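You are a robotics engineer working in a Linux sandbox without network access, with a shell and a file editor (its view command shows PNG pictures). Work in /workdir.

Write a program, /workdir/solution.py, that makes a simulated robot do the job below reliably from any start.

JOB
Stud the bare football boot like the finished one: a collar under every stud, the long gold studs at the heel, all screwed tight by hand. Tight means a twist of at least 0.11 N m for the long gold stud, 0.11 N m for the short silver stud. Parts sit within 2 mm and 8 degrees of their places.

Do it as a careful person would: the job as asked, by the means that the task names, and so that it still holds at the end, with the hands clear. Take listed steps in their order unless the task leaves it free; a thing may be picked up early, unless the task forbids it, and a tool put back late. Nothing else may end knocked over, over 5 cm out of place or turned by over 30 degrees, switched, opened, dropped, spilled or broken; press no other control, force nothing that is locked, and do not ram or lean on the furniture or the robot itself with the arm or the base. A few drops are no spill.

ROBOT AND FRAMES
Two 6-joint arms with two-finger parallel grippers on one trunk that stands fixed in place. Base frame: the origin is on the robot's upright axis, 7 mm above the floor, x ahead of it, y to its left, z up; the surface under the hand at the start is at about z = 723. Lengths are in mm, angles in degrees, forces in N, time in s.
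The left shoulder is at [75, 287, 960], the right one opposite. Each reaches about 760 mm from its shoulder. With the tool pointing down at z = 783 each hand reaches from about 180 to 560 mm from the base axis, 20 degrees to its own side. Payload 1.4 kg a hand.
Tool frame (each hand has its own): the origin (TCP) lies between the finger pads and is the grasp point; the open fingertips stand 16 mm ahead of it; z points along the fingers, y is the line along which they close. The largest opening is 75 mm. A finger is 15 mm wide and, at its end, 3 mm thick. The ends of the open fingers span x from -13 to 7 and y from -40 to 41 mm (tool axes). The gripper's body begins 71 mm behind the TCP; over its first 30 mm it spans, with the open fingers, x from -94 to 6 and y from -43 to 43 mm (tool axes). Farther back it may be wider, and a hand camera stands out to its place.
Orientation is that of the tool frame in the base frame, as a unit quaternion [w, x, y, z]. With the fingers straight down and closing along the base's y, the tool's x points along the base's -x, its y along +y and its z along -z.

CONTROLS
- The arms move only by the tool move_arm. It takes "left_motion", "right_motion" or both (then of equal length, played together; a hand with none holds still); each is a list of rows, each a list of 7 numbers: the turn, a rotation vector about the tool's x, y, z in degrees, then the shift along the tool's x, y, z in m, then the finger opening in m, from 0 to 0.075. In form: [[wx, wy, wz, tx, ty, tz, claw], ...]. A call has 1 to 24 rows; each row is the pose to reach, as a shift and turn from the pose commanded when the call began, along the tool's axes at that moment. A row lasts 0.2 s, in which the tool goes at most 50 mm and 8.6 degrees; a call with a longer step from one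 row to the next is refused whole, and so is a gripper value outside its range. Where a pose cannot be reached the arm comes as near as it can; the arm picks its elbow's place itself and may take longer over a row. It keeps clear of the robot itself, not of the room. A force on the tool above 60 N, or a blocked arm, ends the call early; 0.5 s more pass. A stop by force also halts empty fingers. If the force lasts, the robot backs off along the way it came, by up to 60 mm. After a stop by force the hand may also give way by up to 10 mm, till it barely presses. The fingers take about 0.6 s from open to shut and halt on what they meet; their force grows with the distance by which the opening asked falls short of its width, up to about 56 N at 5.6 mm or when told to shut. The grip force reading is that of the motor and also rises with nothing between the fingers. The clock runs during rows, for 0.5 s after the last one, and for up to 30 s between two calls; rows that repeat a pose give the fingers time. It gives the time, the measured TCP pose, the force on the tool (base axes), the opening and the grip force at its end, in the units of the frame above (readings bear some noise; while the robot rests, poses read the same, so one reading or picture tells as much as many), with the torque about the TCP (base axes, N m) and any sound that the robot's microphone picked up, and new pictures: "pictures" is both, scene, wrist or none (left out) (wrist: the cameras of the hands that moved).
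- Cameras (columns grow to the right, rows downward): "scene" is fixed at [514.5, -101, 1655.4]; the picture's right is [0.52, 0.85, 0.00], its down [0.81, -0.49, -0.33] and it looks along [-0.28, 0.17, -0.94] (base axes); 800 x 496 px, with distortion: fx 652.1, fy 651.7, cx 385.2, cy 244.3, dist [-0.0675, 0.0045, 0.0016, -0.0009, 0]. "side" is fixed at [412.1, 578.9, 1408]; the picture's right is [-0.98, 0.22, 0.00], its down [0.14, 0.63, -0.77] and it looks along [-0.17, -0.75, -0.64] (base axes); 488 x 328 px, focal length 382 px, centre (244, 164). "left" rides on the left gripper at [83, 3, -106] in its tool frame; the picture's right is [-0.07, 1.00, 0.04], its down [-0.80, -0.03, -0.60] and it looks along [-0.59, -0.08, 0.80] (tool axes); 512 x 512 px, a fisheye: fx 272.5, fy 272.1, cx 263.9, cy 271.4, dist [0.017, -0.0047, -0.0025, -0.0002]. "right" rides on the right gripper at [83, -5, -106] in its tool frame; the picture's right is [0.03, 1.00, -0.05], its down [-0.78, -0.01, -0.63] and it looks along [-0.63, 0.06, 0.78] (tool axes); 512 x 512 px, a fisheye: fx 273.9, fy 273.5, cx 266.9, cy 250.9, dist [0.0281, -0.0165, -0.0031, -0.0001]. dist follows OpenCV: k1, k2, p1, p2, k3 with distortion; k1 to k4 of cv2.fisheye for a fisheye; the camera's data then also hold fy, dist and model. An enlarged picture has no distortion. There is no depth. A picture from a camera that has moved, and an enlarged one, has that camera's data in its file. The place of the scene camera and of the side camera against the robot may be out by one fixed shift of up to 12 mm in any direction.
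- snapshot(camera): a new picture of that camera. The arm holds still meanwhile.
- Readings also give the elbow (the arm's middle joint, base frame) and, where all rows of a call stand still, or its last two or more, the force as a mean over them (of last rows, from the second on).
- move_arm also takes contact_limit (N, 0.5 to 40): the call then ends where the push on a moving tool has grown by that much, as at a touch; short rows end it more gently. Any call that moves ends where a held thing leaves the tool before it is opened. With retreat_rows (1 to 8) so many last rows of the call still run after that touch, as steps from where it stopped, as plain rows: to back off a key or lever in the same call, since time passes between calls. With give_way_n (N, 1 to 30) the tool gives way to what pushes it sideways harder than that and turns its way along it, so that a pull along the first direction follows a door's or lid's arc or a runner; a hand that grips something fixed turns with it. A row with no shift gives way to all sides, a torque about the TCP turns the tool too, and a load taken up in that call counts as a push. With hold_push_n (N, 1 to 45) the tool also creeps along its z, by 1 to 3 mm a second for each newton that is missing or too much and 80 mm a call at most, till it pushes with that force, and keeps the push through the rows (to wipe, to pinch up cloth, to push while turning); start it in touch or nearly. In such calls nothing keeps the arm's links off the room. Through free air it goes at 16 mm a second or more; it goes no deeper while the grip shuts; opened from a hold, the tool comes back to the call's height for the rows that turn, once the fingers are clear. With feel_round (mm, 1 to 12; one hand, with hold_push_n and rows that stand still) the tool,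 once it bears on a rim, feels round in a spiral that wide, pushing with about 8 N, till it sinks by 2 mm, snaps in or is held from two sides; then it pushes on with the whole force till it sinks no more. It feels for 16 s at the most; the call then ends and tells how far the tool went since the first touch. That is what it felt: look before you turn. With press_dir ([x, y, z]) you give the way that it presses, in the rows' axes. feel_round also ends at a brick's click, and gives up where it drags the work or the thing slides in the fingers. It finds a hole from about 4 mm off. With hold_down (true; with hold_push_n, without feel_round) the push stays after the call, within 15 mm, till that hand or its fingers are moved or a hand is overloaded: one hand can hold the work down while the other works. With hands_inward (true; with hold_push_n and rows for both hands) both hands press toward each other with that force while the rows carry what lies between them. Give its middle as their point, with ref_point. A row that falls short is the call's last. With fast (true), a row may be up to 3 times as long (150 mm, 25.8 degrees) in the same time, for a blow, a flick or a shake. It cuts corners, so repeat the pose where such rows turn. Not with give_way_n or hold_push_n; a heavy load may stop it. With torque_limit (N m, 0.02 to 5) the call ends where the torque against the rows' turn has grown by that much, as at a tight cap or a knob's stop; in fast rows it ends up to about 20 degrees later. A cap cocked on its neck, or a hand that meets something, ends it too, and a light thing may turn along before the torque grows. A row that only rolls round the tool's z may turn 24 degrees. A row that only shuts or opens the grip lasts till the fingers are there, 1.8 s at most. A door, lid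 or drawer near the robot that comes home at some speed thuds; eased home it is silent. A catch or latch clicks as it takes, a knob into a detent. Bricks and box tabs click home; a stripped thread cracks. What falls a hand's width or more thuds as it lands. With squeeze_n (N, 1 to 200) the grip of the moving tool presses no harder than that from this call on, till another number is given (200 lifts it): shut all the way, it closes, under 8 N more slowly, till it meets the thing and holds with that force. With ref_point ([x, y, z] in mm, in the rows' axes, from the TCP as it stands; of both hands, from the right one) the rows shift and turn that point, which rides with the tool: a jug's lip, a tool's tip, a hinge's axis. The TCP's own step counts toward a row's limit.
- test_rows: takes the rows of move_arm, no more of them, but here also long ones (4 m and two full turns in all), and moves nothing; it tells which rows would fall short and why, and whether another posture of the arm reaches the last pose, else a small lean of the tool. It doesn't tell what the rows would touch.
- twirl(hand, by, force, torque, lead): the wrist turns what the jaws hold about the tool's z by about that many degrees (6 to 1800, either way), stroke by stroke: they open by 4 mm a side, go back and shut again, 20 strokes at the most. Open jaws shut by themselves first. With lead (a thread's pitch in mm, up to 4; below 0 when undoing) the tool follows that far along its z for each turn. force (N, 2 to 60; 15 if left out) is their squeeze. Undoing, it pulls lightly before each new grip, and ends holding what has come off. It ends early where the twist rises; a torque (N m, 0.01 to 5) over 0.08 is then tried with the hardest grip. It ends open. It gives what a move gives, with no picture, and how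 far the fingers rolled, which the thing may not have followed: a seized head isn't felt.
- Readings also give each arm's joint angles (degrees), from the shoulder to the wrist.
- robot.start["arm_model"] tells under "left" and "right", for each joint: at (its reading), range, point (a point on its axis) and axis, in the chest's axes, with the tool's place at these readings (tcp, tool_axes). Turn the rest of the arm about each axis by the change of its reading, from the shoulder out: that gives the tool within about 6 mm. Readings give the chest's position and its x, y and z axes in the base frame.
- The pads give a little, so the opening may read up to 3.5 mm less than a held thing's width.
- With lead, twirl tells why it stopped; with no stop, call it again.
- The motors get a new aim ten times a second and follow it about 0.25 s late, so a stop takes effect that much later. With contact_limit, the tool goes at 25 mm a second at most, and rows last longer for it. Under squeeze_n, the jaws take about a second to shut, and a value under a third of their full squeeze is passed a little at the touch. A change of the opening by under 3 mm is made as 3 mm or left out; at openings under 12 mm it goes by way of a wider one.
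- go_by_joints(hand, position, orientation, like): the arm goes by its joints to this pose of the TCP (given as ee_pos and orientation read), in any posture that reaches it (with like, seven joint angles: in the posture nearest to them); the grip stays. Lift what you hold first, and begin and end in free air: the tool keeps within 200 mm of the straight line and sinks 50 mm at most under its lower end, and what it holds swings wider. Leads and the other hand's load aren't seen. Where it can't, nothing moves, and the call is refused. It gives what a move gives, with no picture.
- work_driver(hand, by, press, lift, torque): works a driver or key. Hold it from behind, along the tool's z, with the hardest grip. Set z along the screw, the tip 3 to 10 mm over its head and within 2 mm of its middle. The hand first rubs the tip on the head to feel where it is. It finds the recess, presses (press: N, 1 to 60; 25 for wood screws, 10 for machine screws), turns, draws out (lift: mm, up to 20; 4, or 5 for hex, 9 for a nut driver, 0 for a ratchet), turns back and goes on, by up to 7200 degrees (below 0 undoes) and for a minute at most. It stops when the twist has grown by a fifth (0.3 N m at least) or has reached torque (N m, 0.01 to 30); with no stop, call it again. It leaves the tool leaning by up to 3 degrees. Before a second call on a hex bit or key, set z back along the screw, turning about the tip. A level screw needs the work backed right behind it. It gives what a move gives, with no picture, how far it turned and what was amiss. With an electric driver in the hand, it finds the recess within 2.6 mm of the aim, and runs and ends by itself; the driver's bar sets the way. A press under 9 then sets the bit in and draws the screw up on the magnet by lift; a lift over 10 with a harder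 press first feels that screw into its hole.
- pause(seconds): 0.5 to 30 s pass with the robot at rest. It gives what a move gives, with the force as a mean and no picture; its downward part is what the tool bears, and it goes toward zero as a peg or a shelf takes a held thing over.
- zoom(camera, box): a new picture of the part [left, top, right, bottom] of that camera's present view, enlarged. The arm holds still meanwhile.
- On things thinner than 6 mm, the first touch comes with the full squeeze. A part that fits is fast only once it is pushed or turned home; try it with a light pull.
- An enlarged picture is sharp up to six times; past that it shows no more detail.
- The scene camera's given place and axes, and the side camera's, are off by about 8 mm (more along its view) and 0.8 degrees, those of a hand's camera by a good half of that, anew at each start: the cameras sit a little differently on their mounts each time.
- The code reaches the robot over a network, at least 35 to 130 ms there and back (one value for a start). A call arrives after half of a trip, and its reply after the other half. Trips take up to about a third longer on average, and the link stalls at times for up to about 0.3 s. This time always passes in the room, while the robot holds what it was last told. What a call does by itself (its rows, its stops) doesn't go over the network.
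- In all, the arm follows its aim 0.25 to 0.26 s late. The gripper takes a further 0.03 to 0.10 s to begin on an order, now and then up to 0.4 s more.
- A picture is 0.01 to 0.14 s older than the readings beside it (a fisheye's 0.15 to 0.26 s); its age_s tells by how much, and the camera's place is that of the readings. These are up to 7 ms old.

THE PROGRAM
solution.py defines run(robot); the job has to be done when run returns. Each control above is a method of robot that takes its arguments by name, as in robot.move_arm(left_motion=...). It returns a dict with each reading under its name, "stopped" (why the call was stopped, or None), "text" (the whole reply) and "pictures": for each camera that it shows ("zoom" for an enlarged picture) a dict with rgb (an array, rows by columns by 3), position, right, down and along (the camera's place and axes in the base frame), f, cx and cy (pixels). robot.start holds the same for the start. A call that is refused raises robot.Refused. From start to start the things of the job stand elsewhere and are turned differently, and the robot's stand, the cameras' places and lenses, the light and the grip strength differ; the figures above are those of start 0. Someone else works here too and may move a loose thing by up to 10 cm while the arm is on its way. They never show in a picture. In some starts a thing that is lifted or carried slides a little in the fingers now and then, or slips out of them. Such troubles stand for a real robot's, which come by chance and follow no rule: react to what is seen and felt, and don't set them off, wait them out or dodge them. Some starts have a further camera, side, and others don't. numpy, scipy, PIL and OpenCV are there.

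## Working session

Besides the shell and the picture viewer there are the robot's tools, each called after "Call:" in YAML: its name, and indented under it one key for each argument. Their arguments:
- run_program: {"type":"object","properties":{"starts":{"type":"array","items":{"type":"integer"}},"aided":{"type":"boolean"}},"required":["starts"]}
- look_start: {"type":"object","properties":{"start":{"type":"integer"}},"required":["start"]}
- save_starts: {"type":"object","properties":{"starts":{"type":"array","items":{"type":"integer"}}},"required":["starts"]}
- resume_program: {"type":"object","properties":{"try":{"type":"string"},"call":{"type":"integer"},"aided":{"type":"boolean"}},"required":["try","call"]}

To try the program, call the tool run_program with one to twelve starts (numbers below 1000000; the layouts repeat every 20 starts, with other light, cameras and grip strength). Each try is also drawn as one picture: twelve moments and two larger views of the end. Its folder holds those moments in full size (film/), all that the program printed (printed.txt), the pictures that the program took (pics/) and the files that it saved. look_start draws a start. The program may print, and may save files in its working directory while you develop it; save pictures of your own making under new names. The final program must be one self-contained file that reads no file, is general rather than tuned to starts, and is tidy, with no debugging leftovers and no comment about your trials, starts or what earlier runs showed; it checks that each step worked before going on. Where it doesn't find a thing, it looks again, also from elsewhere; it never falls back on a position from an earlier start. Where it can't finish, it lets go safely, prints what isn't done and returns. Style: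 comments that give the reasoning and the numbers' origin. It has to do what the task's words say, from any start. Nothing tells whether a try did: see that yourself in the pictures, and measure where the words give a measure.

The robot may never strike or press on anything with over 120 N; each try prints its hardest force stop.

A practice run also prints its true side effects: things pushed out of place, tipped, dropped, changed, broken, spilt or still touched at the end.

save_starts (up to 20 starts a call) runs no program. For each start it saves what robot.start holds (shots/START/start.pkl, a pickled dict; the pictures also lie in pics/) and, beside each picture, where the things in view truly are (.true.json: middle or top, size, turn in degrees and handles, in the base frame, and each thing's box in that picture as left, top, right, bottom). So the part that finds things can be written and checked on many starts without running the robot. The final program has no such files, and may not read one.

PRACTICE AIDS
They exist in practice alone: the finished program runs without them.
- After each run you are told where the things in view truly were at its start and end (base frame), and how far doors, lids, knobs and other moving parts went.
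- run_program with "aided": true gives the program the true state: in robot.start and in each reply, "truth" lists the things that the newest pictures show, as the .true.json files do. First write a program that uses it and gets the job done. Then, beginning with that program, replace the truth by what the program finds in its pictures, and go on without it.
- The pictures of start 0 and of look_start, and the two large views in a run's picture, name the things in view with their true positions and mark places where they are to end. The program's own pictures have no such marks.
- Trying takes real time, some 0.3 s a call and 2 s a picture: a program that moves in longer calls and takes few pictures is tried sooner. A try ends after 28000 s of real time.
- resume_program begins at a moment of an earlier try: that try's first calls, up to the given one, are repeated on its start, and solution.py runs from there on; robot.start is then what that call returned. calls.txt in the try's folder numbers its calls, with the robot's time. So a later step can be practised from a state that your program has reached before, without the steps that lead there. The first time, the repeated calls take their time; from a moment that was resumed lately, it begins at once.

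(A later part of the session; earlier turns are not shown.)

```bash
cd /workdir && cat > /tmp/a.py <<'E'
import json,pickle,glob
import numpy as np
from PIL import Image
for s in range(20):
    T={}
    for f in glob.glob(f'shots/{s}/pics/*.true.json'):
        for t in json.load(open(f))['things']:
            T[(t['name'],tuple(t['centre']))]=t
    print('---',s)
    for k,t in sorted(T.items()):
        print('  ',t['name'],t['centre'],t['size'],t['yaw'],t['tilt'],t['foot_top_z'], [k for k in t if k not in ('name','centre','size','yaw','tilt','foot_top_z','box')])
d=pickle.load(open('shots/0/start.pkl','rb'))
for k,v in d.items():
    if k!='pictures': print(k,v)
print({k:{a:b for a,b in v.items() if a!='rgb'} for k,v in d['pictures'].items()})
for j in range(0,20,6):
    ims=[Image.open(f'shots/{s}/pics/000_scene.png') for s in range(j,min(20,j+6))]
    M=Image.new('RGB',(1600,496*3))
    for i,im in enumerate(ims): M.paste(im,((i%2)*800,(i//2)*496))
    M.save(f'/tmp/m{j}.png')
E
python3 /tmp/a.py
```

```text
--- 0
   bare football boot [488.0, -111.0, 810.0] [260.0, 108.0, 157.0] -97.0 0 [732.0, 889.0] []
   boot work board [433.0, 44.0, 734.0] [631.0, 286.0, 22.0] -97.0 0 [723.0, 745.0] []
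   finished football boot [527.0, 197.0, 821.0] [260.0, 108.0, 179.0] -97.0 0 [732.0, 911.0] []
   long gold stud [288.0, -174.0, 738.0] [14.0, 12.0, 28.0] -48.0 90 [732.0, 744.0] []
   long gold stud [311.0, -54.0, 738.0] [14.0, 12.0, 28.0] 3.0 90 [732.0, 744.0] []
   short silver stud [300.0, -93.0, 738.0] [14.0, 12.0, 23.0] -96.0 90 [732.0, 744.0] []
   short silver stud [374.0, -149.0, 738.0] [14.0, 12.0, 23.0] 73.0 90 [732.0, 744.0] []
   short silver stud [386.0, -196.0, 738.0] [14.0, 12.0, 23.0] 112.0 90 [732.0, 744.0] []
   short silver stud [387.0, -4.0, 738.0] [14.0, 12.0, 23.0] 84.0 90 [732.0, 744.0] []
   stud collar [329.0, 72.0, 742.0] [18.0, 18.0, 9.0] -97.0 0 [738.0, 747.0] []
   stud collar [336.0, 126.0, 742.0] [18.0, 18.0, 9.0] -97.0 0 [738.0, 747.0] []
   stud collar [343.0, 180.0, 742.0] [18.0, 18.0, 9.0] -97.0 0 [738.0, 747.0] []
   stud collar [383.0, 66.0, 742.0] [18.0, 18.0, 9.0] -97.0 0 [738.0, 747.0] []
   stud collar [390.0, 119.0, 742.0] [18.0, 18.0, 9.0] -97.0 0 [738.0, 747.0] []
   stud collar [397.0, 173.0, 742.0] [18.0, 18.0, 9.0] -97.0 0 [738.0, 747.0] []
--- 1
   bare football boot [464.0, -124.0, 809.0] [249.0, 104.0, 150.0] -92.0 0 [733.0, 884.0] []
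   boot work board [398.0, 20.0, 735.0] [603.0, 273.0, 21.0] -92.0 0 [725.0, 746.0] []
   finished football boot [475.0, 173.0, 819.0] [249.0, 104.0, 172.0] -92.0 0 [733.0, 905.0] []
   long gold stud [235.0, 11.0, 731.0] [14.0, 12.0, 26.0] 57.0 90 [725.0, 737.0] []
   long gold stud [352.0, -238.0, 739.0] [14.0, 12.0, 26.0] -55.0 90 [733.0, 745.0] []
   short silver stud [278.0, -132.0, 739.0] [14.0, 12.0, 22.0] -71.0 90 [733.0, 745.0] []
   short silver stud [333.0, -325.0, 731.0] [14.0, 12.0, 22.0] 79.0 90 [725.0, 737.0] []
   short silver stud [351.0, -25.0, 739.0] [14.0, 12.0, 22.0] -52.0 90 [733.0, 745.0] []
   short silver stud [355.0, -158.0, 739.0] [14.0, 12.0, 22.0] 37.0 90 [733.0, 745.0] []
   stud collar [297.0, 38.0, 743.0] [17.0, 17.0, 8.0] -92.0 0 [739.0, 748.0] []
   stud collar [299.0, 90.0, 743.0] [17.0, 17.0, 8.0] -92.0 0 [739.0, 748.0] []
   stud collar [301.0, 141.0, 743.0] [17.0, 17.0, 8.0] -92.0 0 [739.0, 748.0] []
   stud collar [349.0, 36.0, 743.0] [17.0, 17.0, 8.0] -92.0 0 [739.0, 748.0] []
   stud collar [351.0, 88.0, 743.0] [17.0, 17.0, 8.0] -92.0 0 [739.0, 748.0] []
   stud collar [353.0, 140.0, 743.0] [17.0, 17.0, 8.0] -92.0 0 [739.0, 748.0] []
--- 2
   bare football boot [443.0, -182.0, 813.0] [257.0, 107.0, 155.0] -101.0 0 [735.0, 891.0] []
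   boot work board [400.0, -24.0, 737.0] [624.0, 283.0, 21.0] -101.0 0 [727.0, 748.0] []
   finished football boot [503.0, 119.0, 824.0] [257.0, 107.0, 177.0] -101.0 0 [735.0, 913.0] []
   long gold stud [261.0, -97.0, 741.0] [14.0, 12.0, 27.0] 56.0 90 [735.0, 748.0] []
   long gold stud [340.0, -226.0, 741.0] [14.0, 12.0, 27.0] -31.0 90 [735.0, 748.0] []
   short silver stud [226.0, -269.0, 741.0] [14.0, 12.0, 22.0] -100.0 90 [735.0, 748.0] []
   short silver stud [226.0, -218.0, 741.0] [14.0, 12.0, 22.0] 53.0 90 [735.0, 748.0] []
   short silver stud [278.0, -26.0, 741.0] [14.0, 12.0, 22.0] -114.0 90 [735.0, 748.0] []
   short silver stud [289.0, -153.0, 750.0] [14.0, 12.0, 22.0] -101.0 0 [738.0, 761.0] []
   stud collar [299.0, 11.0, 746.0] [18.0, 18.0, 9.0] -101.0 0 [741.0, 750.0] []
   stud collar [310.0, 63.0, 746.0] [18.0, 18.0, 9.0] -101.0 0 [741.0, 750.0] []
   stud collar [321.0, 116.0, 746.0] [18.0, 18.0, 9.0] -101.0 0 [741.0, 750.0] []
   stud collar [352.0, 0.0, 746.0] [18.0, 18.0, 9.0] -101.0 0 [741.0, 750.0] []
   stud collar [363.0, 53.0, 746.0] [18.0, 18.0, 9.0] -101.0 0 [741.0, 750.0] []
   stud collar [373.0, 105.0, 746.0] [18.0, 18.0, 9.0] -101.0 0 [741.0, 750.0] []
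--- 3
   bare football boot [512.0, -236.0, 814.0] [253.0, 106.0, 153.0] -99.0 0 [738.0, 891.0] []
   boot work board [463.0, -82.0, 739.0] [614.0, 278.0, 21.0] -99.0 0 [729.0, 750.0] []
   finished football boot [559.0, 63.0, 825.0] [253.0, 106.0, 175.0] -99.0 0 [738.0, 912.0] []
   long gold stud [304.0, -318.0, 744.0] [14.0, 12.0, 27.0] 35.0 90 [738.0, 750.0] []
   long gold stud [421.0, -145.0, 744.0] [14.0, 12.0, 27.0] 75.0 90 [738.0, 750.0] []
   short silver stud [296.0, -42.0, 735.0] [14.0, 12.0, 22.0] 156.0 90 [729.0, 741.0] []
   short silver stud [298.0, -392.0, 735.0] [14.0, 12.0, 22.0] -131.0 90 [729.0, 741.0] []
   short silver stud [332.0, -248.0, 749.0] [14.0, 12.0, 22.0] 176.0 0 [738.0, 760.0] []
   short silver stud [360.0, -213.0, 751.0] [14.0, 12.0, 22.0] -99.0 0 [740.0, 762.0] []
   stud collar [363.0, -52.0, 748.0] [18.0, 18.0, 9.0] -99.0 0 [743.0, 752.0] []
   stud collar [371.0, 1.0, 748.0] [18.0, 18.0, 9.0] -99.0 0 [743.0, 752.0] []
   stud collar [380.0, 53.0, 748.0] [18.0, 18.0, 9.0] -99.0 0 [743.0, 752.0] []
   stud collar [415.0, -60.0, 748.0] [18.0, 18.0, 9.0] -99.0 0 [743.0, 752.0] []
   stud collar [423.0, -8.0, 748.0] [18.0, 18.0, 9.0] -99.0 0 [743.0, 752.0] []
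   stud collar [432.0, 44.0, 748.0] [18.0, 18.0, 9.0] -99.0 0 [743.0, 752.0] []
--- 4
   bare football boot [529.0, -240.0, 807.0] [246.0, 103.0, 149.0] -99.0 0 [733.0, 882.0] []
   boot work board [480.0, -91.0, 734.0] [598.0, 271.0, 21.0] -99.0 0 [724.0, 745.0] []
   finished football boot [572.0, 51.0, 818.0] [246.0, 103.0, 170.0] -99.0 0 [733.0, 903.0] []
   long gold stud [395.0, -296.0, 738.0] [13.0, 12.0, 26.0] -15.0 90 [733.0, 744.0] []
   long gold stud [447.0, -182.0, 738.0] [13.0, 12.0, 26.0] -9.0 90 [733.0, 744.0] []
   short silver stud [328.0, -146.0, 732.0] [13.0, 12.0, 21.0] -90.0 110 [720.0, 744.0] []
   short silver stud [341.0, -273.0, 738.0] [13.0, 12.0, 21.0] 155.0 90 [733.0, 744.0] []
   short silver stud [412.0, -260.0, 738.0] [13.0, 12.0, 21.0] -125.0 90 [733.0, 744.0] []
   short silver stud [421.0, -380.0, 738.0] [13.0, 12.0, 21.0] 111.0 90 [733.0, 744.0] []
   stud collar [383.0, -62.0, 742.0] [17.0, 17.0, 8.0] -99.0 0 [738.0, 747.0] []
   stud collar [390.0, -11.0, 742.0] [17.0, 17.0, 8.0] -99.0 0 [738.0, 747.0] []
   stud collar [398.0, 39.0, 742.0] [17.0, 17.0, 8.0] -99.0 0 [738.0, 747.0] []
   stud collar [433.0, -70.0, 742.0] [17.0, 17.0, 8.0] -99.0 0 [738.0, 747.0] []
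   stud collar [441.0, -19.0, 742.0] [17.0, 17.0, 8.0] -144.0 0 [738.0, 747.0] []
   stud collar [449.0, 32.0, 742.0] [17.0, 17.0, 8.0] -99.0 0 [738.0, 747.0] []
--- 5
   bare football boot [534.0, -292.0, 817.0] [252.0, 105.0, 152.0] -101.0 0 [741.0, 893.0] []
   boot work board [491.0, -138.0, 743.0] [611.0, 277.0, 21.0] -101.0 0 [732.0, 754.0] []
   finished football boot [592.0, 3.0, 828.0] [252.0, 105.0, 174.0] -101.0 0 [741.0, 915.0] []
   long gold stud [318.0, -140.0, 738.0] [14.0, 12.0, 27.0] -112.0 90 [732.0, 744.0] []
   long gold stud [395.0, -378.0, 747.0] [14.0, 12.0, 27.0] 119.0 90 [741.0, 753.0] []
   short silver stud [376.0, -418.0, 747.0] [14.0, 12.0, 22.0] 127.0 90 [741.0, 753.0] []
   short silver stud [417.0, -325.0, 747.0] [14.0, 12.0, 22.0] 128.0 90 [741.0, 753.0] []
   short silver stud [417.0, -254.0, 747.0] [14.0, 12.0, 22.0] -172.0 90 [741.0, 753.0] []
   short silver stud [464.0, -214.0, 747.0] [14.0, 12.0, 22.0] -89.0 90 [741.0, 753.0] []
   stud collar [392.0, -104.0, 751.0] [18.0, 18.0, 9.0] -101.0 0 [747.0, 755.0] []
   stud collar [403.0, -52.0, 751.0] [18.0, 18.0, 9.0] -101.0 0 [747.0, 755.0] []
   stud collar [413.0, -1.0, 751.0] [18.0, 18.0, 9.0] -101.0 0 [747.0, 755.0] []
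   stud collar [444.0, -114.0, 751.0] [18.0, 18.0, 9.0] -101.0 0 [747.0, 755.0] []
   stud collar [454.0, -62.0, 751.0] [18.0, 18.0, 9.0] -101.0 0 [747.0, 755.0] []
   stud collar [464.0, -11.0, 751.0] [18.0, 18.0, 9.0] -101.0 0 [747.0, 755.0] []
--- 6
   bare football boot [645.0, -75.0, 814.0] [262.0, 109.0, 158.0] -81.0 0 [735.0, 894.0] []
   boot work board [548.0, 60.0, 737.0] [636.0, 288.0, 22.0] -81.0 0 [726.0, 748.0] []
   finished football boot [595.0, 234.0, 826.0] [262.0, 109.0, 181.0] -81.0 0 [735.0, 916.0] []
   long gold stud [513.0, -22.0, 741.0] [14.0, 12.0, 28.0] 36.0 90 [735.0, 748.0] []
   long gold stud [586.0, -248.0, 741.0] [14.0, 12.0, 28.0] -124.0 90 [735.0, 748.0] []
   short silver stud [378.0, 61.0, 732.0] [14.0, 12.0, 23.0] 61.0 90 [726.0, 739.0] []
   short silver stud [525.0, -104.0, 741.0] [14.0, 12.0, 23.0] -163.0 90 [735.0, 748.0] []
   short silver stud [539.0, -155.0, 741.0] [14.0, 12.0, 23.0] 140.0 90 [735.0, 748.0] []
   short silver stud [548.0, -261.0, 741.0] [14.0, 12.0, 23.0] -68.0 90 [735.0, 748.0] []
   stud collar [422.0, 165.0, 746.0] [18.0, 18.0, 9.0] -81.0 0 [741.0, 750.0] []
   stud collar [431.0, 111.0, 746.0] [18.0, 18.0, 9.0] -81.0 0 [741.0, 750.0] []
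   stud collar [439.0, 57.0, 746.0] [18.0, 18.0, 9.0] -81.0 0 [741.0, 750.0] []
   stud collar [476.0, 174.0, 746.0] [18.0, 18.0, 9.0] -81.0 0 [741.0, 750.0] []
   stud collar [484.0, 120.0, 746.0] [18.0, 18.0, 9.0] -81.0 0 [741.0, 750.0] []
   stud collar [493.0, 66.0, 746.0] [18.0, 18.0, 9.0] -81.0 0 [741.0, 750.0] []
--- 7
   bare football boot [529.0, -125.0, 818.0] [257.0, 107.0, 155.0] -82.0 0 [741.0, 896.0] []
   boot work board [437.0, 10.0, 743.0] [623.0, 282.0, 21.0] -82.0 0 [732.0, 753.0] []
   finished football boot [486.0, 179.0, 829.0] [257.0, 107.0, 177.0] -82.0 0 [741.0, 918.0] []
   long gold stud [395.0, -105.0, 747.0] [14.0, 12.0, 27.0] 38.0 90 [741.0, 753.0] []
   long gold stud [453.0, -228.0, 747.0] [14.0, 12.0, 27.0] 67.0 90 [741.0, 753.0] []
   short silver stud [271.0, -46.0, 738.0] [14.0, 12.0, 22.0] 2.0 90 [732.0, 744.0] []
   short silver stud [342.0, -132.0, 747.0] [14.0, 12.0, 22.0] 155.0 90 [741.0, 753.0] []
   short silver stud [402.0, -170.0, 747.0] [14.0, 12.0, 22.0] 42.0 90 [741.0, 753.0] []
   short silver stud [464.0, -286.0, 747.0] [14.0, 12.0, 22.0] -164.0 90 [741.0, 753.0] []
   stud collar [315.0, 115.0, 751.0] [18.0, 18.0, 9.0] -82.0 0 [747.0, 755.0] []
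   stud collar [323.0, 62.0, 751.0] [18.0, 18.0, 9.0] -82.0 0 [747.0, 755.0] []
   stud collar [330.0, 9.0, 751.0] [18.0, 18.0, 9.0] -82.0 0 [747.0, 755.0] []
   stud collar [368.0, 123.0, 751.0] [18.0, 18.0, 9.0] -82.0 0 [747.0, 755.0] []
   stud collar [376.0, 70.0, 751.0] [18.0, 18.0, 9.0] -82.0 0 [747.0, 755.0] []
   stud collar [383.0, 17.0, 751.0] [18.0, 18.0, 9.0] -82.0 0 [747.0, 755.0] []
--- 8
   bare football boot [492.0, -104.0, 815.0] [258.0, 108.0, 156.0] -83.0 0 [737.0, 894.0] []
   boot work board [400.0, 32.0, 739.0] [627.0, 284.0, 22.0] -83.0 0 [729.0, 750.0] []
   finished football boot [453.0, 202.0, 827.0] [258.0, 108.0, 178.0] -83.0 0 [737.0, 916.0] []
   long gold stud [307.0, -70.0, 744.0] [14.0, 12.0, 27.0] 23.0 90 [737.0, 750.0] []
   long gold stud [373.0, -180.0, 744.0] [14.0, 12.0, 27.0] 145.0 90 [737.0, 750.0] []
   short silver stud [246.0, -31.0, 735.0] [14.0, 12.0, 23.0] -50.0 90 [729.0, 741.0] []
   short silver stud [296.0, -238.0, 744.0] [14.0, 12.0, 23.0] 83.0 90 [737.0, 750.0] []
   short silver stud [305.0, -114.0, 744.0] [14.0, 12.0, 23.0] -141.0 90 [737.0, 750.0] []
   short silver stud [308.0, -159.0, 744.0] [14.0, 12.0, 23.0] -44.0 90 [737.0, 750.0] []
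   stud collar [280.0, 140.0, 748.0] [18.0, 18.0, 9.0] -83.0 0 [743.0, 752.0] []
   stud collar [287.0, 87.0, 748.0] [18.0, 18.0, 9.0] -83.0 0 [743.0, 752.0] []
   stud collar [294.0, 33.0, 748.0] [18.0, 18.0, 9.0] 134.0 0 [743.0, 752.0] []
   stud collar [334.0, 147.0, 748.0] [18.0, 18.0, 9.0] -83.0 0 [743.0, 752.0] []
   stud collar [340.0, 94.0, 748.0] [18.0, 18.0, 9.0] -83.0 0 [743.0, 752.0] []
   stud collar [347.0, 40.0, 748.0] [18.0, 18.0, 9.0] -83.0 0 [743.0, 752.0] []
--- 9
   bare football boot [442.0, -278.0, 822.0] [260.0, 108.0, 157.0] -96.0 0 [744.0, 901.0] []
   boot work board [385.0, -122.0, 746.0] [630.0, 286.0, 22.0] -96.0 0 [735.0, 757.0] []
   finished football boot [477.0, 31.0, 833.0] [260.0, 108.0, 179.0] -96.0 0 [744.0, 923.0] []
   long gold stud [317.0, -380.0, 750.0] [14.0, 12.0, 28.0] 140.0 90 [744.0, 756.0] []
   long gold stud [331.0, -224.0, 750.0] [14.0, 12.0, 28.0] 17.0 90 [744.0, 756.0] []
   short silver stud [238.0, -306.0, 750.0] [14.0, 12.0, 23.0] 132.0 90 [744.0, 756.0] []
   short silver stud [282.0, -134.0, 750.0] [14.0, 12.0, 23.0] 140.0 90 [744.0, 756.0] []
   short silver stud [302.0, -414.0, 750.0] [14.0, 12.0, 23.0] -64.0 90 [744.0, 756.0] []
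   short silver stud [353.0, -278.0, 750.0] [14.0, 12.0, 23.0] 86.0 90 [744.0, 756.0] []
   stud collar [281.0, -96.0, 754.0] [18.0, 18.0, 9.0] -96.0 0 [750.0, 759.0] []
   stud collar [287.0, -42.0, 754.0] [18.0, 18.0, 9.0] -96.0 0 [750.0, 759.0] []
   stud collar [293.0, 12.0, 754.0] [18.0, 18.0, 9.0] 53.0 0 [750.0, 759.0] []
   stud collar [335.0, -102.0, 754.0] [18.0, 18.0, 9.0] -96.0 0 [750.0, 759.0] []
   stud collar [341.0, -48.0, 754.0] [18.0, 18.0, 9.0] -96.0 0 [750.0, 759.0] []
   stud collar [347.0, 6.0, 754.0] [18.0, 18.0, 9.0] -96.0 0 [750.0, 759.0] []
--- 10
   bare football boot [567.0, -94.0, 821.0] [247.0, 103.0, 149.0] -78.0 0 [746.0, 895.0] []
   boot work board [470.0, 29.0, 748.0] [599.0, 271.0, 21.0] -78.0 0 [738.0, 758.0] []
   finished football boot [507.0, 195.0, 831.0] [247.0, 103.0, 170.0] -78.0 0 [746.0, 916.0] []
   long gold stud [398.0, -256.0, 752.0] [13.0, 12.0, 26.0] 8.0 90 [746.0, 758.0] []
   long gold stud [412.0, -84.0, 762.0] [13.0, 12.0, 26.0] 156.0 0 [749.0, 775.0] []
   short silver stud [372.0, -158.0, 752.0] [13.0, 12.0, 22.0] -157.0 90 [746.0, 758.0] []
   short silver stud [429.0, -168.0, 760.0] [13.0, 12.0, 22.0] -78.0 0 [749.0, 770.0] []
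   short silver stud [443.0, -77.0, 752.0] [13.0, 12.0, 22.0] -125.0 90 [746.0, 758.0] []
   short silver stud [564.0, -298.0, 743.0] [13.0, 12.0, 22.0] -96.0 90 [738.0, 749.0] []
   stud collar [347.0, 123.0, 756.0] [17.0, 17.0, 8.0] -78.0 0 [752.0, 760.0] []
   stud collar [357.0, 73.0, 756.0] [17.0, 17.0, 8.0] -78.0 0 [752.0, 760.0] []
   stud collar [368.0, 23.0, 756.0] [17.0, 17.0, 8.0] -78.0 0 [752.0, 760.0] []
   stud collar [397.0, 134.0, 756.0] [17.0, 17.0, 8.0] -78.0 0 [752.0, 760.0] []
   stud collar [408.0, 83.0, 756.0] [17.0, 17.0, 8.0] -78.0 0 [752.0, 760.0] []
   stud collar [418.0, 33.0, 756.0] [17.0, 17.0, 8.0] -78.0 0 [752.0, 760.0] []
--- 11
   bare football boot [514.0, 16.0, 822.0] [260.0, 108.0, 157.0] -82.0 0 [744.0, 901.0] []
   boot work board [419.0, 151.0, 746.0] [631.0, 286.0, 22.0] -82.0 0 [735.0, 756.0] []
   finished football boot [469.0, 323.0, 833.0] [260.0, 108.0, 179.0] -82.0 0 [744.0, 923.0] []
   long gold stud [309.0, 22.0, 750.0] [14.0, 12.0, 28.0] 167.0 90 [744.0, 756.0] []
   long gold stud [430.0, -78.0, 750.0] [14.0, 12.0, 28.0] 35.0 90 [744.0, 756.0] []
   short silver stud [264.0, 34.0, 741.0] [14.0, 12.0, 23.0] 63.0 90 [735.0, 747.0] []
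   short silver stud [346.0, -141.0, 750.0] [14.0, 12.0, 23.0] -30.0 90 [744.0, 756.0] []
   short silver stud [358.0, -9.0, 758.0] [14.0, 12.0, 23.0] -82.0 0 [747.0, 769.0] []
   short silver stud [364.0, -54.0, 758.0] [14.0, 12.0, 23.0] -25.0 0 [747.0, 769.0] []
   stud collar [296.0, 258.0, 754.0] [18.0, 18.0, 9.0] -82.0 0 [749.0, 758.0] []
   stud collar [304.0, 204.0, 754.0] [18.0, 18.0, 9.0] -82.0 0 [749.0, 758.0] []
   stud collar [312.0, 151.0, 754.0] [18.0, 18.0, 9.0] -82.0 0 [749.0, 758.0] []
   stud collar [350.0, 266.0, 754.0] [18.0, 18.0, 9.0] -82.0 0 [749.0, 758.0] []
   stud collar [358.0, 212.0, 754.0] [18.0, 18.0, 9.0] -82.0 0 [749.0, 758.0] []
   stud collar [366.0, 159.0, 754.0] [18.0, 18.0, 9.0] -82.0 0 [749.0, 758.0] []
--- 12
   bare football boot [597.0, 46.0, 818.0] [256.0, 107.0, 155.0] -81.0 0 [740.0, 895.0] []
   boot work board [502.0, 178.0, 742.0] [620.0, 281.0, 21.0] -81.0 0 [732.0, 753.0] []
   finished football boot [549.0, 347.0, 828.0] [256.0, 107.0, 176.0] -81.0 0 [740.0, 917.0] []
   long gold stud [394.0, 92.0, 746.0] [14.0, 12.0, 27.0] -6.0 90 [740.0, 752.0] []
   long gold stud [425.0, -105.0, 746.0] [14.0, 12.0, 27.0] 90.0 90 [740.0, 752.0] []
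   short silver stud [355.0, 36.0, 738.0] [14.0, 12.0, 22.0] 10.0 90 [732.0, 744.0] []
   short silver stud [418.0, 17.0, 751.0] [14.0, 12.0, 22.0] 173.0 0 [740.0, 763.0] []
   short silver stud [488.0, 15.0, 746.0] [14.0, 12.0, 22.0] -50.0 90 [740.0, 752.0] []
   short silver stud [506.0, -135.0, 746.0] [14.0, 12.0, 22.0] -126.0 90 [740.0, 752.0] []
   stud collar [380.0, 282.0, 750.0] [18.0, 18.0, 9.0] -81.0 0 [746.0, 755.0] []
   stud collar [388.0, 229.0, 750.0] [18.0, 18.0, 9.0] -81.0 0 [746.0, 755.0] []
   stud collar [397.0, 176.0, 750.0] [18.0, 18.0, 9.0] -81.0 0 [746.0, 755.0] []
   stud collar [433.0, 290.0, 750.0] [18.0, 18.0, 9.0] -81.0 0 [746.0, 755.0] []
   stud collar [441.0, 237.0, 750.0] [18.0, 18.0, 9.0] -81.0 0 [746.0, 755.0] []
   stud collar [449.0, 185.0, 750.0] [18.0, 18.0, 9.0] -81.0 0 [746.0, 755.0] []
--- 13
   bare football boot [617.0, -99.0, 815.0] [245.0, 102.0, 148.0] -85.0 0 [741.0, 889.0] []
   boot work board [535.0, 33.0, 743.0] [593.0, 269.0, 20.0] -85.0 0 [733.0, 753.0] []
   finished football boot [590.0, 192.0, 825.0] [245.0, 102.0, 169.0] -85.0 0 [741.0, 910.0] []
   long gold stud [436.0, -188.0, 747.0] [13.0, 12.0, 26.0] 85.0 90 [741.0, 753.0] []
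   long gold stud [532.0, -35.0, 747.0] [13.0, 12.0, 26.0] -141.0 90 [741.0, 753.0] []
   short silver stud [387.0, -133.0, 738.0] [13.0, 12.0, 21.0] -141.0 90 [733.0, 744.0] []
   short silver stud [440.0, -223.0, 747.0] [13.0, 12.0, 21.0] -7.0 90 [741.0, 753.0] []
   short silver stud [450.0, -165.0, 752.0] [13.0, 12.0, 21.0] -130.0 0 [741.0, 762.0] []
   short silver stud [495.0, -124.0, 747.0] [13.0, 12.0, 21.0] -85.0 90 [741.0, 753.0] []
   stud collar [424.0, 139.0, 751.0] [17.0, 17.0, 8.0] -85.0 0 [747.0, 755.0] []
   stud collar [429.0, 88.0, 751.0] [17.0, 17.0, 8.0] -85.0 0 [747.0, 755.0] []
   stud collar [434.0, 38.0, 751.0] [17.0, 17.0, 8.0] -85.0 0 [747.0, 755.0] []
   stud collar [475.0, 144.0, 751.0] [17.0, 17.0, 8.0] -85.0 0 [747.0, 755.0] []
   stud collar [480.0, 93.0, 751.0] [17.0, 17.0, 8.0] -85.0 0 [747.0, 755.0] []
   stud collar [484.0, 42.0, 751.0] [17.0, 17.0, 8.0] -85.0 0 [747.0, 755.0] []
--- 14
   bare football boot [484.0, -133.0, 805.0] [248.0, 103.0, 150.0] -91.0 0 [731.0, 880.0] []
   boot work board [415.0, 9.0, 732.0] [602.0, 273.0, 21.0] -91.0 0 [722.0, 743.0] []
   finished football boot [488.0, 163.0, 816.0] [248.0, 103.0, 171.0] -91.0 0 [731.0, 902.0] []
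   long gold stud [319.0, -341.0, 728.0] [14.0, 12.0, 26.0] 154.0 90 [722.0, 734.0] []
   long gold stud [370.0, -88.0, 736.0] [14.0, 12.0, 26.0] -84.0 90 [731.0, 742.0] []
   short silver stud [333.0, -132.0, 744.0] [14.0, 12.0, 22.0] -91.0 0 [733.0, 755.0] []
   short silver stud [364.0, -158.0, 736.0] [14.0, 12.0, 22.0] -7.0 90 [731.0, 742.0] []
   short silver stud [365.0, -330.0, 728.0] [14.0, 12.0, 22.0] 33.0 90 [722.0, 734.0] []
   short silver stud [381.0, -14.0, 736.0] [14.0, 12.0, 22.0] -51.0 90 [731.0, 742.0] []
   stud collar [314.0, 25.0, 740.0] [17.0, 17.0, 8.0] -91.0 0 [736.0, 745.0] []
   stud collar [315.0, 77.0, 740.0] [17.0, 17.0, 8.0] -91.0 0 [736.0, 745.0] []
   stud collar [316.0, 128.0, 740.0] [17.0, 17.0, 8.0] -91.0 0 [736.0, 745.0] []
   stud collar [366.0, 24.0, 740.0] [17.0, 17.0, 8.0] -91.0 0 [736.0, 745.0] []
   stud collar [367.0, 76.0, 740.0] [17.0, 17.0, 8.0] -91.0 0 [736.0, 745.0] []
   stud collar [367.0, 128.0, 740.0] [17.0, 17.0, 8.0] -91.0 0 [736.0, 745.0] []
--- 15
   bare football boot [528.0, -82.0, 811.0] [253.0, 106.0, 153.0] -94.0 0 [735.0, 888.0] []
   boot work board [466.0, 67.0, 737.0] [614.0, 278.0, 21.0] -94.0 0 [726.0, 747.0] []
   finished football boot [548.0, 220.0, 822.0] [253.0, 106.0, 175.0] -94.0 0 [735.0, 909.0] []
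   long gold stud [333.0, -23.0, 741.0] [14.0, 12.0, 27.0] 145.0 90 [735.0, 747.0] []
   long gold stud [402.0, -163.0, 741.0] [14.0, 12.0, 27.0] -32.0 90 [735.0, 747.0] []
   short silver stud [292.0, 43.0, 732.0] [14.0, 12.0, 22.0] -128.0 90 [726.0, 738.0] []
   short silver stud [334.0, -189.0, 741.0] [14.0, 12.0, 22.0] -83.0 90 [735.0, 747.0] []
   short silver stud [345.0, -86.0, 741.0] [14.0, 12.0, 22.0] 1.0 90 [735.0, 747.0] []
   short silver stud [372.0, -118.0, 749.0] [14.0, 12.0, 22.0] 35.0 0 [738.0, 760.0] []
   stud collar [364.0, 88.0, 745.0] [18.0, 18.0, 9.0] -94.0 0 [740.0, 749.0] []
   stud collar [367.0, 141.0, 745.0] [18.0, 18.0, 9.0] -94.0 0 [740.0, 749.0] []
   stud collar [370.0, 193.0, 745.0] [18.0, 18.0, 9.0] -94.0 0 [740.0, 749.0] []
   stud collar [416.0, 84.0, 745.0] [18.0, 18.0, 9.0] -94.0 0 [740.0, 749.0] []
   stud collar [420.0, 137.0, 745.0] [18.0, 18.0, 9.0] -94.0 0 [740.0, 749.0] []
   stud collar [423.0, 190.0, 745.0] [18.0, 18.0, 9.0] -94.0 0 [740.0, 749.0] []
--- 16
   bare football boot [520.0, 2.0, 817.0] [258.0, 108.0, 156.0] -84.0 0 [739.0, 895.0] []
   boot work board [431.0, 140.0, 741.0] [627.0, 284.0, 22.0] -84.0 0 [730.0, 752.0] []
   finished football boot [486.0, 308.0, 828.0] [258.0, 108.0, 178.0] -84.0 0 [739.0, 917.0] []
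   long gold stud [340.0, -52.0, 745.0] [14.0, 12.0, 27.0] -150.0 90 [739.0, 751.0] []
   long gold stud [402.0, 14.0, 745.0] [14.0, 12.0, 27.0] 79.0 90 [739.0, 751.0] []
   short silver stud [299.0, 103.0, 745.0] [14.0, 12.0, 23.0] -3.0 90 [739.0, 751.0] []
   short silver stud [324.0, -12.0, 745.0] [14.0, 12.0, 23.0] 37.0 90 [739.0, 751.0] []
   short silver stud [409.0, -43.0, 745.0] [14.0, 12.0, 23.0] 101.0 90 [739.0, 751.0] []
   short silver stud [412.0, -156.0, 745.0] [14.0, 12.0, 23.0] -30.0 90 [739.0, 751.0] []
   stud collar [312.0, 250.0, 749.0] [18.0, 18.0, 9.0] -84.0 0 [745.0, 753.0] []
   stud collar [318.0, 196.0, 749.0] [18.0, 18.0, 9.0] -84.0 0 [745.0, 753.0] []
   stud collar [324.0, 143.0, 749.0] [18.0, 18.0, 9.0] -84.0 0 [745.0, 753.0] []
   stud collar [366.0, 256.0, 749.0] [18.0, 18.0, 9.0] -84.0 0 [745.0, 753.0] []
   stud collar [372.0, 202.0, 749.0] [18.0, 18.0, 9.0] -84.0 0 [745.0, 753.0] []
   stud collar [377.0, 149.0, 749.0] [18.0, 18.0, 9.0] -84.0 0 [745.0, 753.0] []
--- 17
   bare football boot [499.0, -19.0, 820.0] [253.0, 105.0, 153.0] -81.0 0 [743.0, 896.0] []
   boot work board [405.0, 110.0, 745.0] [613.0, 278.0, 21.0] -81.0 0 [735.0, 756.0] []
   finished football boot [449.0, 278.0, 831.0] [253.0, 105.0, 174.0] -81.0 0 [743.0, 918.0] []
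   long gold stud [315.0, 10.0, 749.0] [14.0, 12.0, 27.0] 11.0 90 [744.0, 755.0] []
   long gold stud [438.0, -154.0, 749.0] [14.0, 12.0, 27.0] -152.0 90 [743.0, 755.0] []
   short silver stud [248.0, 44.0, 741.0] [14.0, 12.0, 22.0] 12.0 90 [735.0, 747.0] []
   short silver stud [348.0, -46.0, 757.0] [14.0, 12.0, 22.0] -69.0 0 [746.0, 768.0] []
   short silver stud [386.0, -65.0, 749.0] [14.0, 12.0, 22.0] -128.0 90 [744.0, 755.0] []
   short silver stud [463.0, -222.0, 741.0] [14.0, 12.0, 22.0] -123.0 90 [735.0, 747.0] []
   stud collar [283.0, 211.0, 754.0] [18.0, 18.0, 9.0] -81.0 0 [749.0, 758.0] []
   stud collar [292.0, 159.0, 754.0] [18.0, 18.0, 9.0] -81.0 0 [749.0, 758.0] []
   stud collar [300.0, 108.0, 754.0] [18.0, 18.0, 9.0] -81.0 0 [749.0, 758.0] []
   stud collar [335.0, 220.0, 754.0] [18.0, 18.0, 9.0] -81.0 0 [749.0, 758.0] []
   stud collar [344.0, 168.0, 754.0] [18.0, 18.0, 9.0] -81.0 0 [749.0, 758.0] []
   stud collar [352.0, 116.0, 754.0] [18.0, 18.0, 9.0] -81.0 0 [749.0, 758.0] []
--- 18
   bare football boot [566.0, -134.0, 814.0] [249.0, 104.0, 150.0] -87.0 0 [739.0, 889.0] []
   boot work board [488.0, 3.0, 741.0] [604.0, 273.0, 21.0] -87.0 0 [731.0, 751.0] []
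   finished football boot [551.0, 162.0, 825.0] [249.0, 104.0, 172.0] -87.0 0 [739.0, 911.0] []
   long gold stud [319.0, -84.0, 736.0] [14.0, 12.0, 26.0] 15.0 90 [728.0, 745.0] []
   long gold stud [420.0, -231.0, 755.0] [14.0, 12.0, 26.0] 115.0 0 [742.0, 768.0] []
   short silver stud [363.0, -178.0, 745.0] [14.0, 12.0, 22.0] 165.0 90 [739.0, 751.0] []
   short silver stud [404.0, -13.0, 745.0] [14.0, 12.0, 22.0] 143.0 90 [739.0, 751.0] []
   short silver stud [416.0, -144.0, 753.0] [14.0, 12.0, 22.0] 104.0 0 [742.0, 764.0] []
   short silver stud [508.0, -272.0, 745.0] [14.0, 12.0, 22.0] 128.0 90 [739.0, 751.0] []
   stud collar [380.0, 116.0, 749.0] [17.0, 17.0, 8.0] -87.0 0 [745.0, 753.0] []
   stud collar [383.0, 64.0, 749.0] [17.0, 17.0, 8.0] -87.0 0 [745.0, 753.0] []
   stud collar [386.0, 12.0, 749.0] [17.0, 17.0, 8.0] -87.0 0 [745.0, 753.0] []
   stud collar [432.0, 118.0, 749.0] [17.0, 17.0, 8.0] -87.0 0 [745.0, 753.0] []
   stud collar [435.0, 67.0, 749.0] [17.0, 17.0, 8.0] -87.0 0 [745.0, 753.0] []
   stud collar [437.0, 15.0, 749.0] [17.0, 17.0, 8.0] -87.0 0 [745.0, 753.0] []
--- 19
   bare football boot [612.0, -42.0, 818.0] [259.0, 108.0, 157.0] -77.0 0 [740.0, 896.0] []
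   boot work board [506.0, 84.0, 742.0] [629.0, 285.0, 22.0] -77.0 0 [731.0, 752.0] []
   finished football boot [540.0, 259.0, 829.0] [259.0, 108.0, 179.0] -77.0 0 [740.0, 918.0] []
   long gold stud [512.0, -6.0, 746.0] [14.0, 12.0, 28.0] -6.0 90 [740.0, 752.0] []
   long gold stud [523.0, -126.0, 746.0] [14.0, 12.0, 28.0] -167.0 90 [740.0, 752.0] []
   short silver stud [414.0, -55.0, 746.0] [14.0, 12.0, 23.0] -153.0 90 [740.0, 752.0] []
   short silver stud [489.0, -83.0, 746.0] [14.0, 12.0, 23.0] 23.0 90 [740.0, 752.0] []
   short silver stud [498.0, -265.0, 737.0] [14.0, 12.0, 23.0] -134.0 90 [731.0, 743.0] []
   short silver stud [543.0, -80.0, 746.0] [14.0, 12.0, 23.0] 176.0 90 [740.0, 752.0] []
   stud collar [374.0, 179.0, 750.0] [18.0, 18.0, 9.0] -77.0 0 [746.0, 754.0] []
   stud collar [387.0, 126.0, 750.0] [18.0, 18.0, 9.0] -77.0 0 [746.0, 754.0] []
   stud collar [399.0, 74.0, 750.0] [18.0, 18.0, 9.0] -77.0 0 [746.0, 754.0] []
   stud collar [427.0, 191.0, 750.0] [18.0, 18.0, 9.0] -77.0 0 [746.0, 754.0] []
   stud collar [439.0, 139.0, 750.0] [18.0, 18.0, 9.0] -77.0 0 [746.0, 754.0] []
   stud collar [452.0, 86.0, 750.0] [18.0, 18.0, 9.0] -77.0 0 [746.0, 754.0] []
stopped None
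text time: 0.0
left_ee_pos: [254.8, 102.4, 1027.6]
left_orientation: [0.005, 0.004, 1.0, 0.002]
left_contact_force: [0.6, 0.5, 0.3]
left_moment: [-0.02, -0.04, -0.01]
left_grip_width: 75.0
left_grip_force: 0.1
left_joint angles: [39.9, 8.9, 0.0, 83.9, 86.8, 90.6, 39.4]
left_elbow: [107.0, 260.8, 1221.0]
right_ee_pos: [254.3, -106.9, 1027.9]
right_orientation: [0.006, -0.004, 1.0, -0.003]
right_contact_force: [-0.3, -0.3, -0.4]
right_moment: [0.03, -0.06, 0.02]
right_grip_width: 75.0
right_grip_force: 0.0
right_joint angles: [39.5, 8.3, 0.0, 84.6, 86.8, 90.8, 39.0]
right_elbow: [105.0, -262.9, 1221.0]
chest position: [0.1, -0.0, 960.0]
chest axes: [[1.0, -0.0005, 0.0], [0.0005, 1.0, 0.0], [0.0, 0.0, 1.0]]
time 0.0
left_ee_pos [254.8, 102.4, 1027.6]
left_orientation [0.005, 0.004, 1.0, 0.002]
left_contact_force [0.6, 0.5, 0.3]
left_moment [-0.02, -0.04, -0.01]
left_grip_width 75.0
left_grip_force 0.1
left_joint angles [39.9, 8.9, 0.0, 83.9, 86.8, 90.6, 39.4]
left_elbow [107.0, 260.8, 1221.0]
right_ee_pos [254.3, -106.9, 1027.9]
right_orientation [0.006, -0.004, 1.0, -0.003]
right_contact_force [-0.3, -0.3, -0.4]
right_moment [0.03, -0.06, 0.02]
right_grip_width 75.0
right_grip_force 0.0
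right_joint angles [39.5, 8.3, 0.0, 84.6, 86.8, 90.8, 39.0]
right_elbow [105.0, -262.9, 1221.0]
chest position [0.1, -0.0, 960.0]
chest axes [[1.0, -0.0005, 0.0], [0.0005, 1.0, 0.0], [0.0, 0.0, 1.0]]
arm_model {'left': {'at': [39.92, 8.94, 0.0, 83.91, 86.84, 90.55, 39.44], 'range': [[-148.0, 173.0], [-88.0, 118.0], [0.0, 0.0], [2.0, 175.0], [-88.0, 88.0], [2.0, 178.0], [-118.0, 118.0]], 'point': [[60.0, 300.0, -40.9], [75.3, 287.1, 0.0], [75.3, 287.1, 0.0], [106.8, 260.8, 260.8], [296.7, 101.9, 308.5], [327.4, 76.3, 234.7], [297.4, 101.8, 199.2]], 'axis': [[0.0, 0.0, -1.0], [0.6417, 0.767, 0.0], [0.0, 0.0, 0.0], [0.6417, 0.767, 0.0], [0.6417, 0.767, 0.0], [0.7669, -0.6417, 0.0053], [-0.0103, -0.0039, 0.9999]], 'slides': [False, False, False, False, False, False, False], 'tcp': [254.8, 102.7, 67.8], 'tool_axes': [[-0.9999, 0.0084, -0.0102], [0.0083, 1.0, 0.004], [0.0103, 0.0039, -0.9999]]}, 'right': {'at': [39.51, 8.3, 0.0, 84.61, 86.78, 90.8, 39.01], 'range': [[-148.0, 173.0], [-88.0, 118.0], [0.0, 0.0], [2.0, 175.0], [-88.0, 88.0], [2.0, 178.0], [-118.0, 118.0]], 'point': [[60.0, -300.0, -40.9], [75.4, -287.3, 0.0], [75.4, -287.3, 0.0], [104.8, -263.0, 261.2], [296.0, -105.4, 308.7], [326.8, -80.0, 234.9], [296.8, -105.4, 199.4]], 'axis': [[0.0, 0.0, 1.0], [-0.6362, 0.7715, 0.0], [0.0, 0.0, 0.0], [-0.6362, 0.7715, 0.0], [-0.6362, 0.7715, 0.0], [-0.7715, -0.6362, -0.0054], [0.0131, -0.0073, -0.9999]], 'slides': [False, False, False, False, False, False, False], 'tcp': [254.5, -106.8, 67.9], 'tool_axes': [[-0.9999, -0.0087, -0.013], [-0.0086, 0.9999, -0.0074], [0.0131, -0.0073, -0.9999]]}}
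{'scene': {'position': array([ 514.5, -101. , 1655.4]), 'right': array([0.5195, 0.8545, 0.    ]), 'down': array([ 0.8073, -0.4908, -0.3277]), 'along': array([-0.28  ,  0.1703, -0.9448]), 'f': 652.1, 'cx': 385.2, 'cy': 244.3, 'fy': 651.7, 'dist': array([-0.0675,  0.0045,  0.0016, -0.0009,  0.    ]), 'model': 'radial', 'age_s': 0.093}, 'right': {'position': array([ 169.3, -113.1, 1133.2]), 'right': array([-0.0401,  0.9982,  0.0445]), 'down': array([0.7709, 0.0025, 0.6369]), 'along': array([ 0.6357,  0.0599, -0.7696]), 'f': 273.9, 'cx': 266.9, 'cy': 250.9, 'fy': 273.5, 'dist': array([ 0.0281, -0.0165, -0.0031, -0.0001]), 'model': 'fisheye', 'age_s': 0.197}, 'left': {'position': array([ 170.1,  105.1, 1133. ]), 'right': array([ 0.0801,  0.9962, -0.0347]), 'down': array([ 0.7947, -0.0428,  0.6054]), 'along': array([ 0.6016, -0.0761, -0.7951]), 'f': 272.5, 'cx': 263.9, 'cy': 271.4, 'fy': 272.1, 'dist': array([ 0.017 , -0.0047, -0.0025, -0.0002]), 'model': 'fisheye', 'age_s': 0.177}, 'side': {'position': array([ 412.1,  578.9, 1408. ]), 'right': array([-0.9754,  0.2203,  0.    ]), 'down': array([ 0.1414,  0.6261, -0.7668]), 'along': array([-0.1689, -0.748 , -0.6419]), 'f': 382.4, 'cx': 244.0, 'cy': 164.0, 'age_s': 0.12}}
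```

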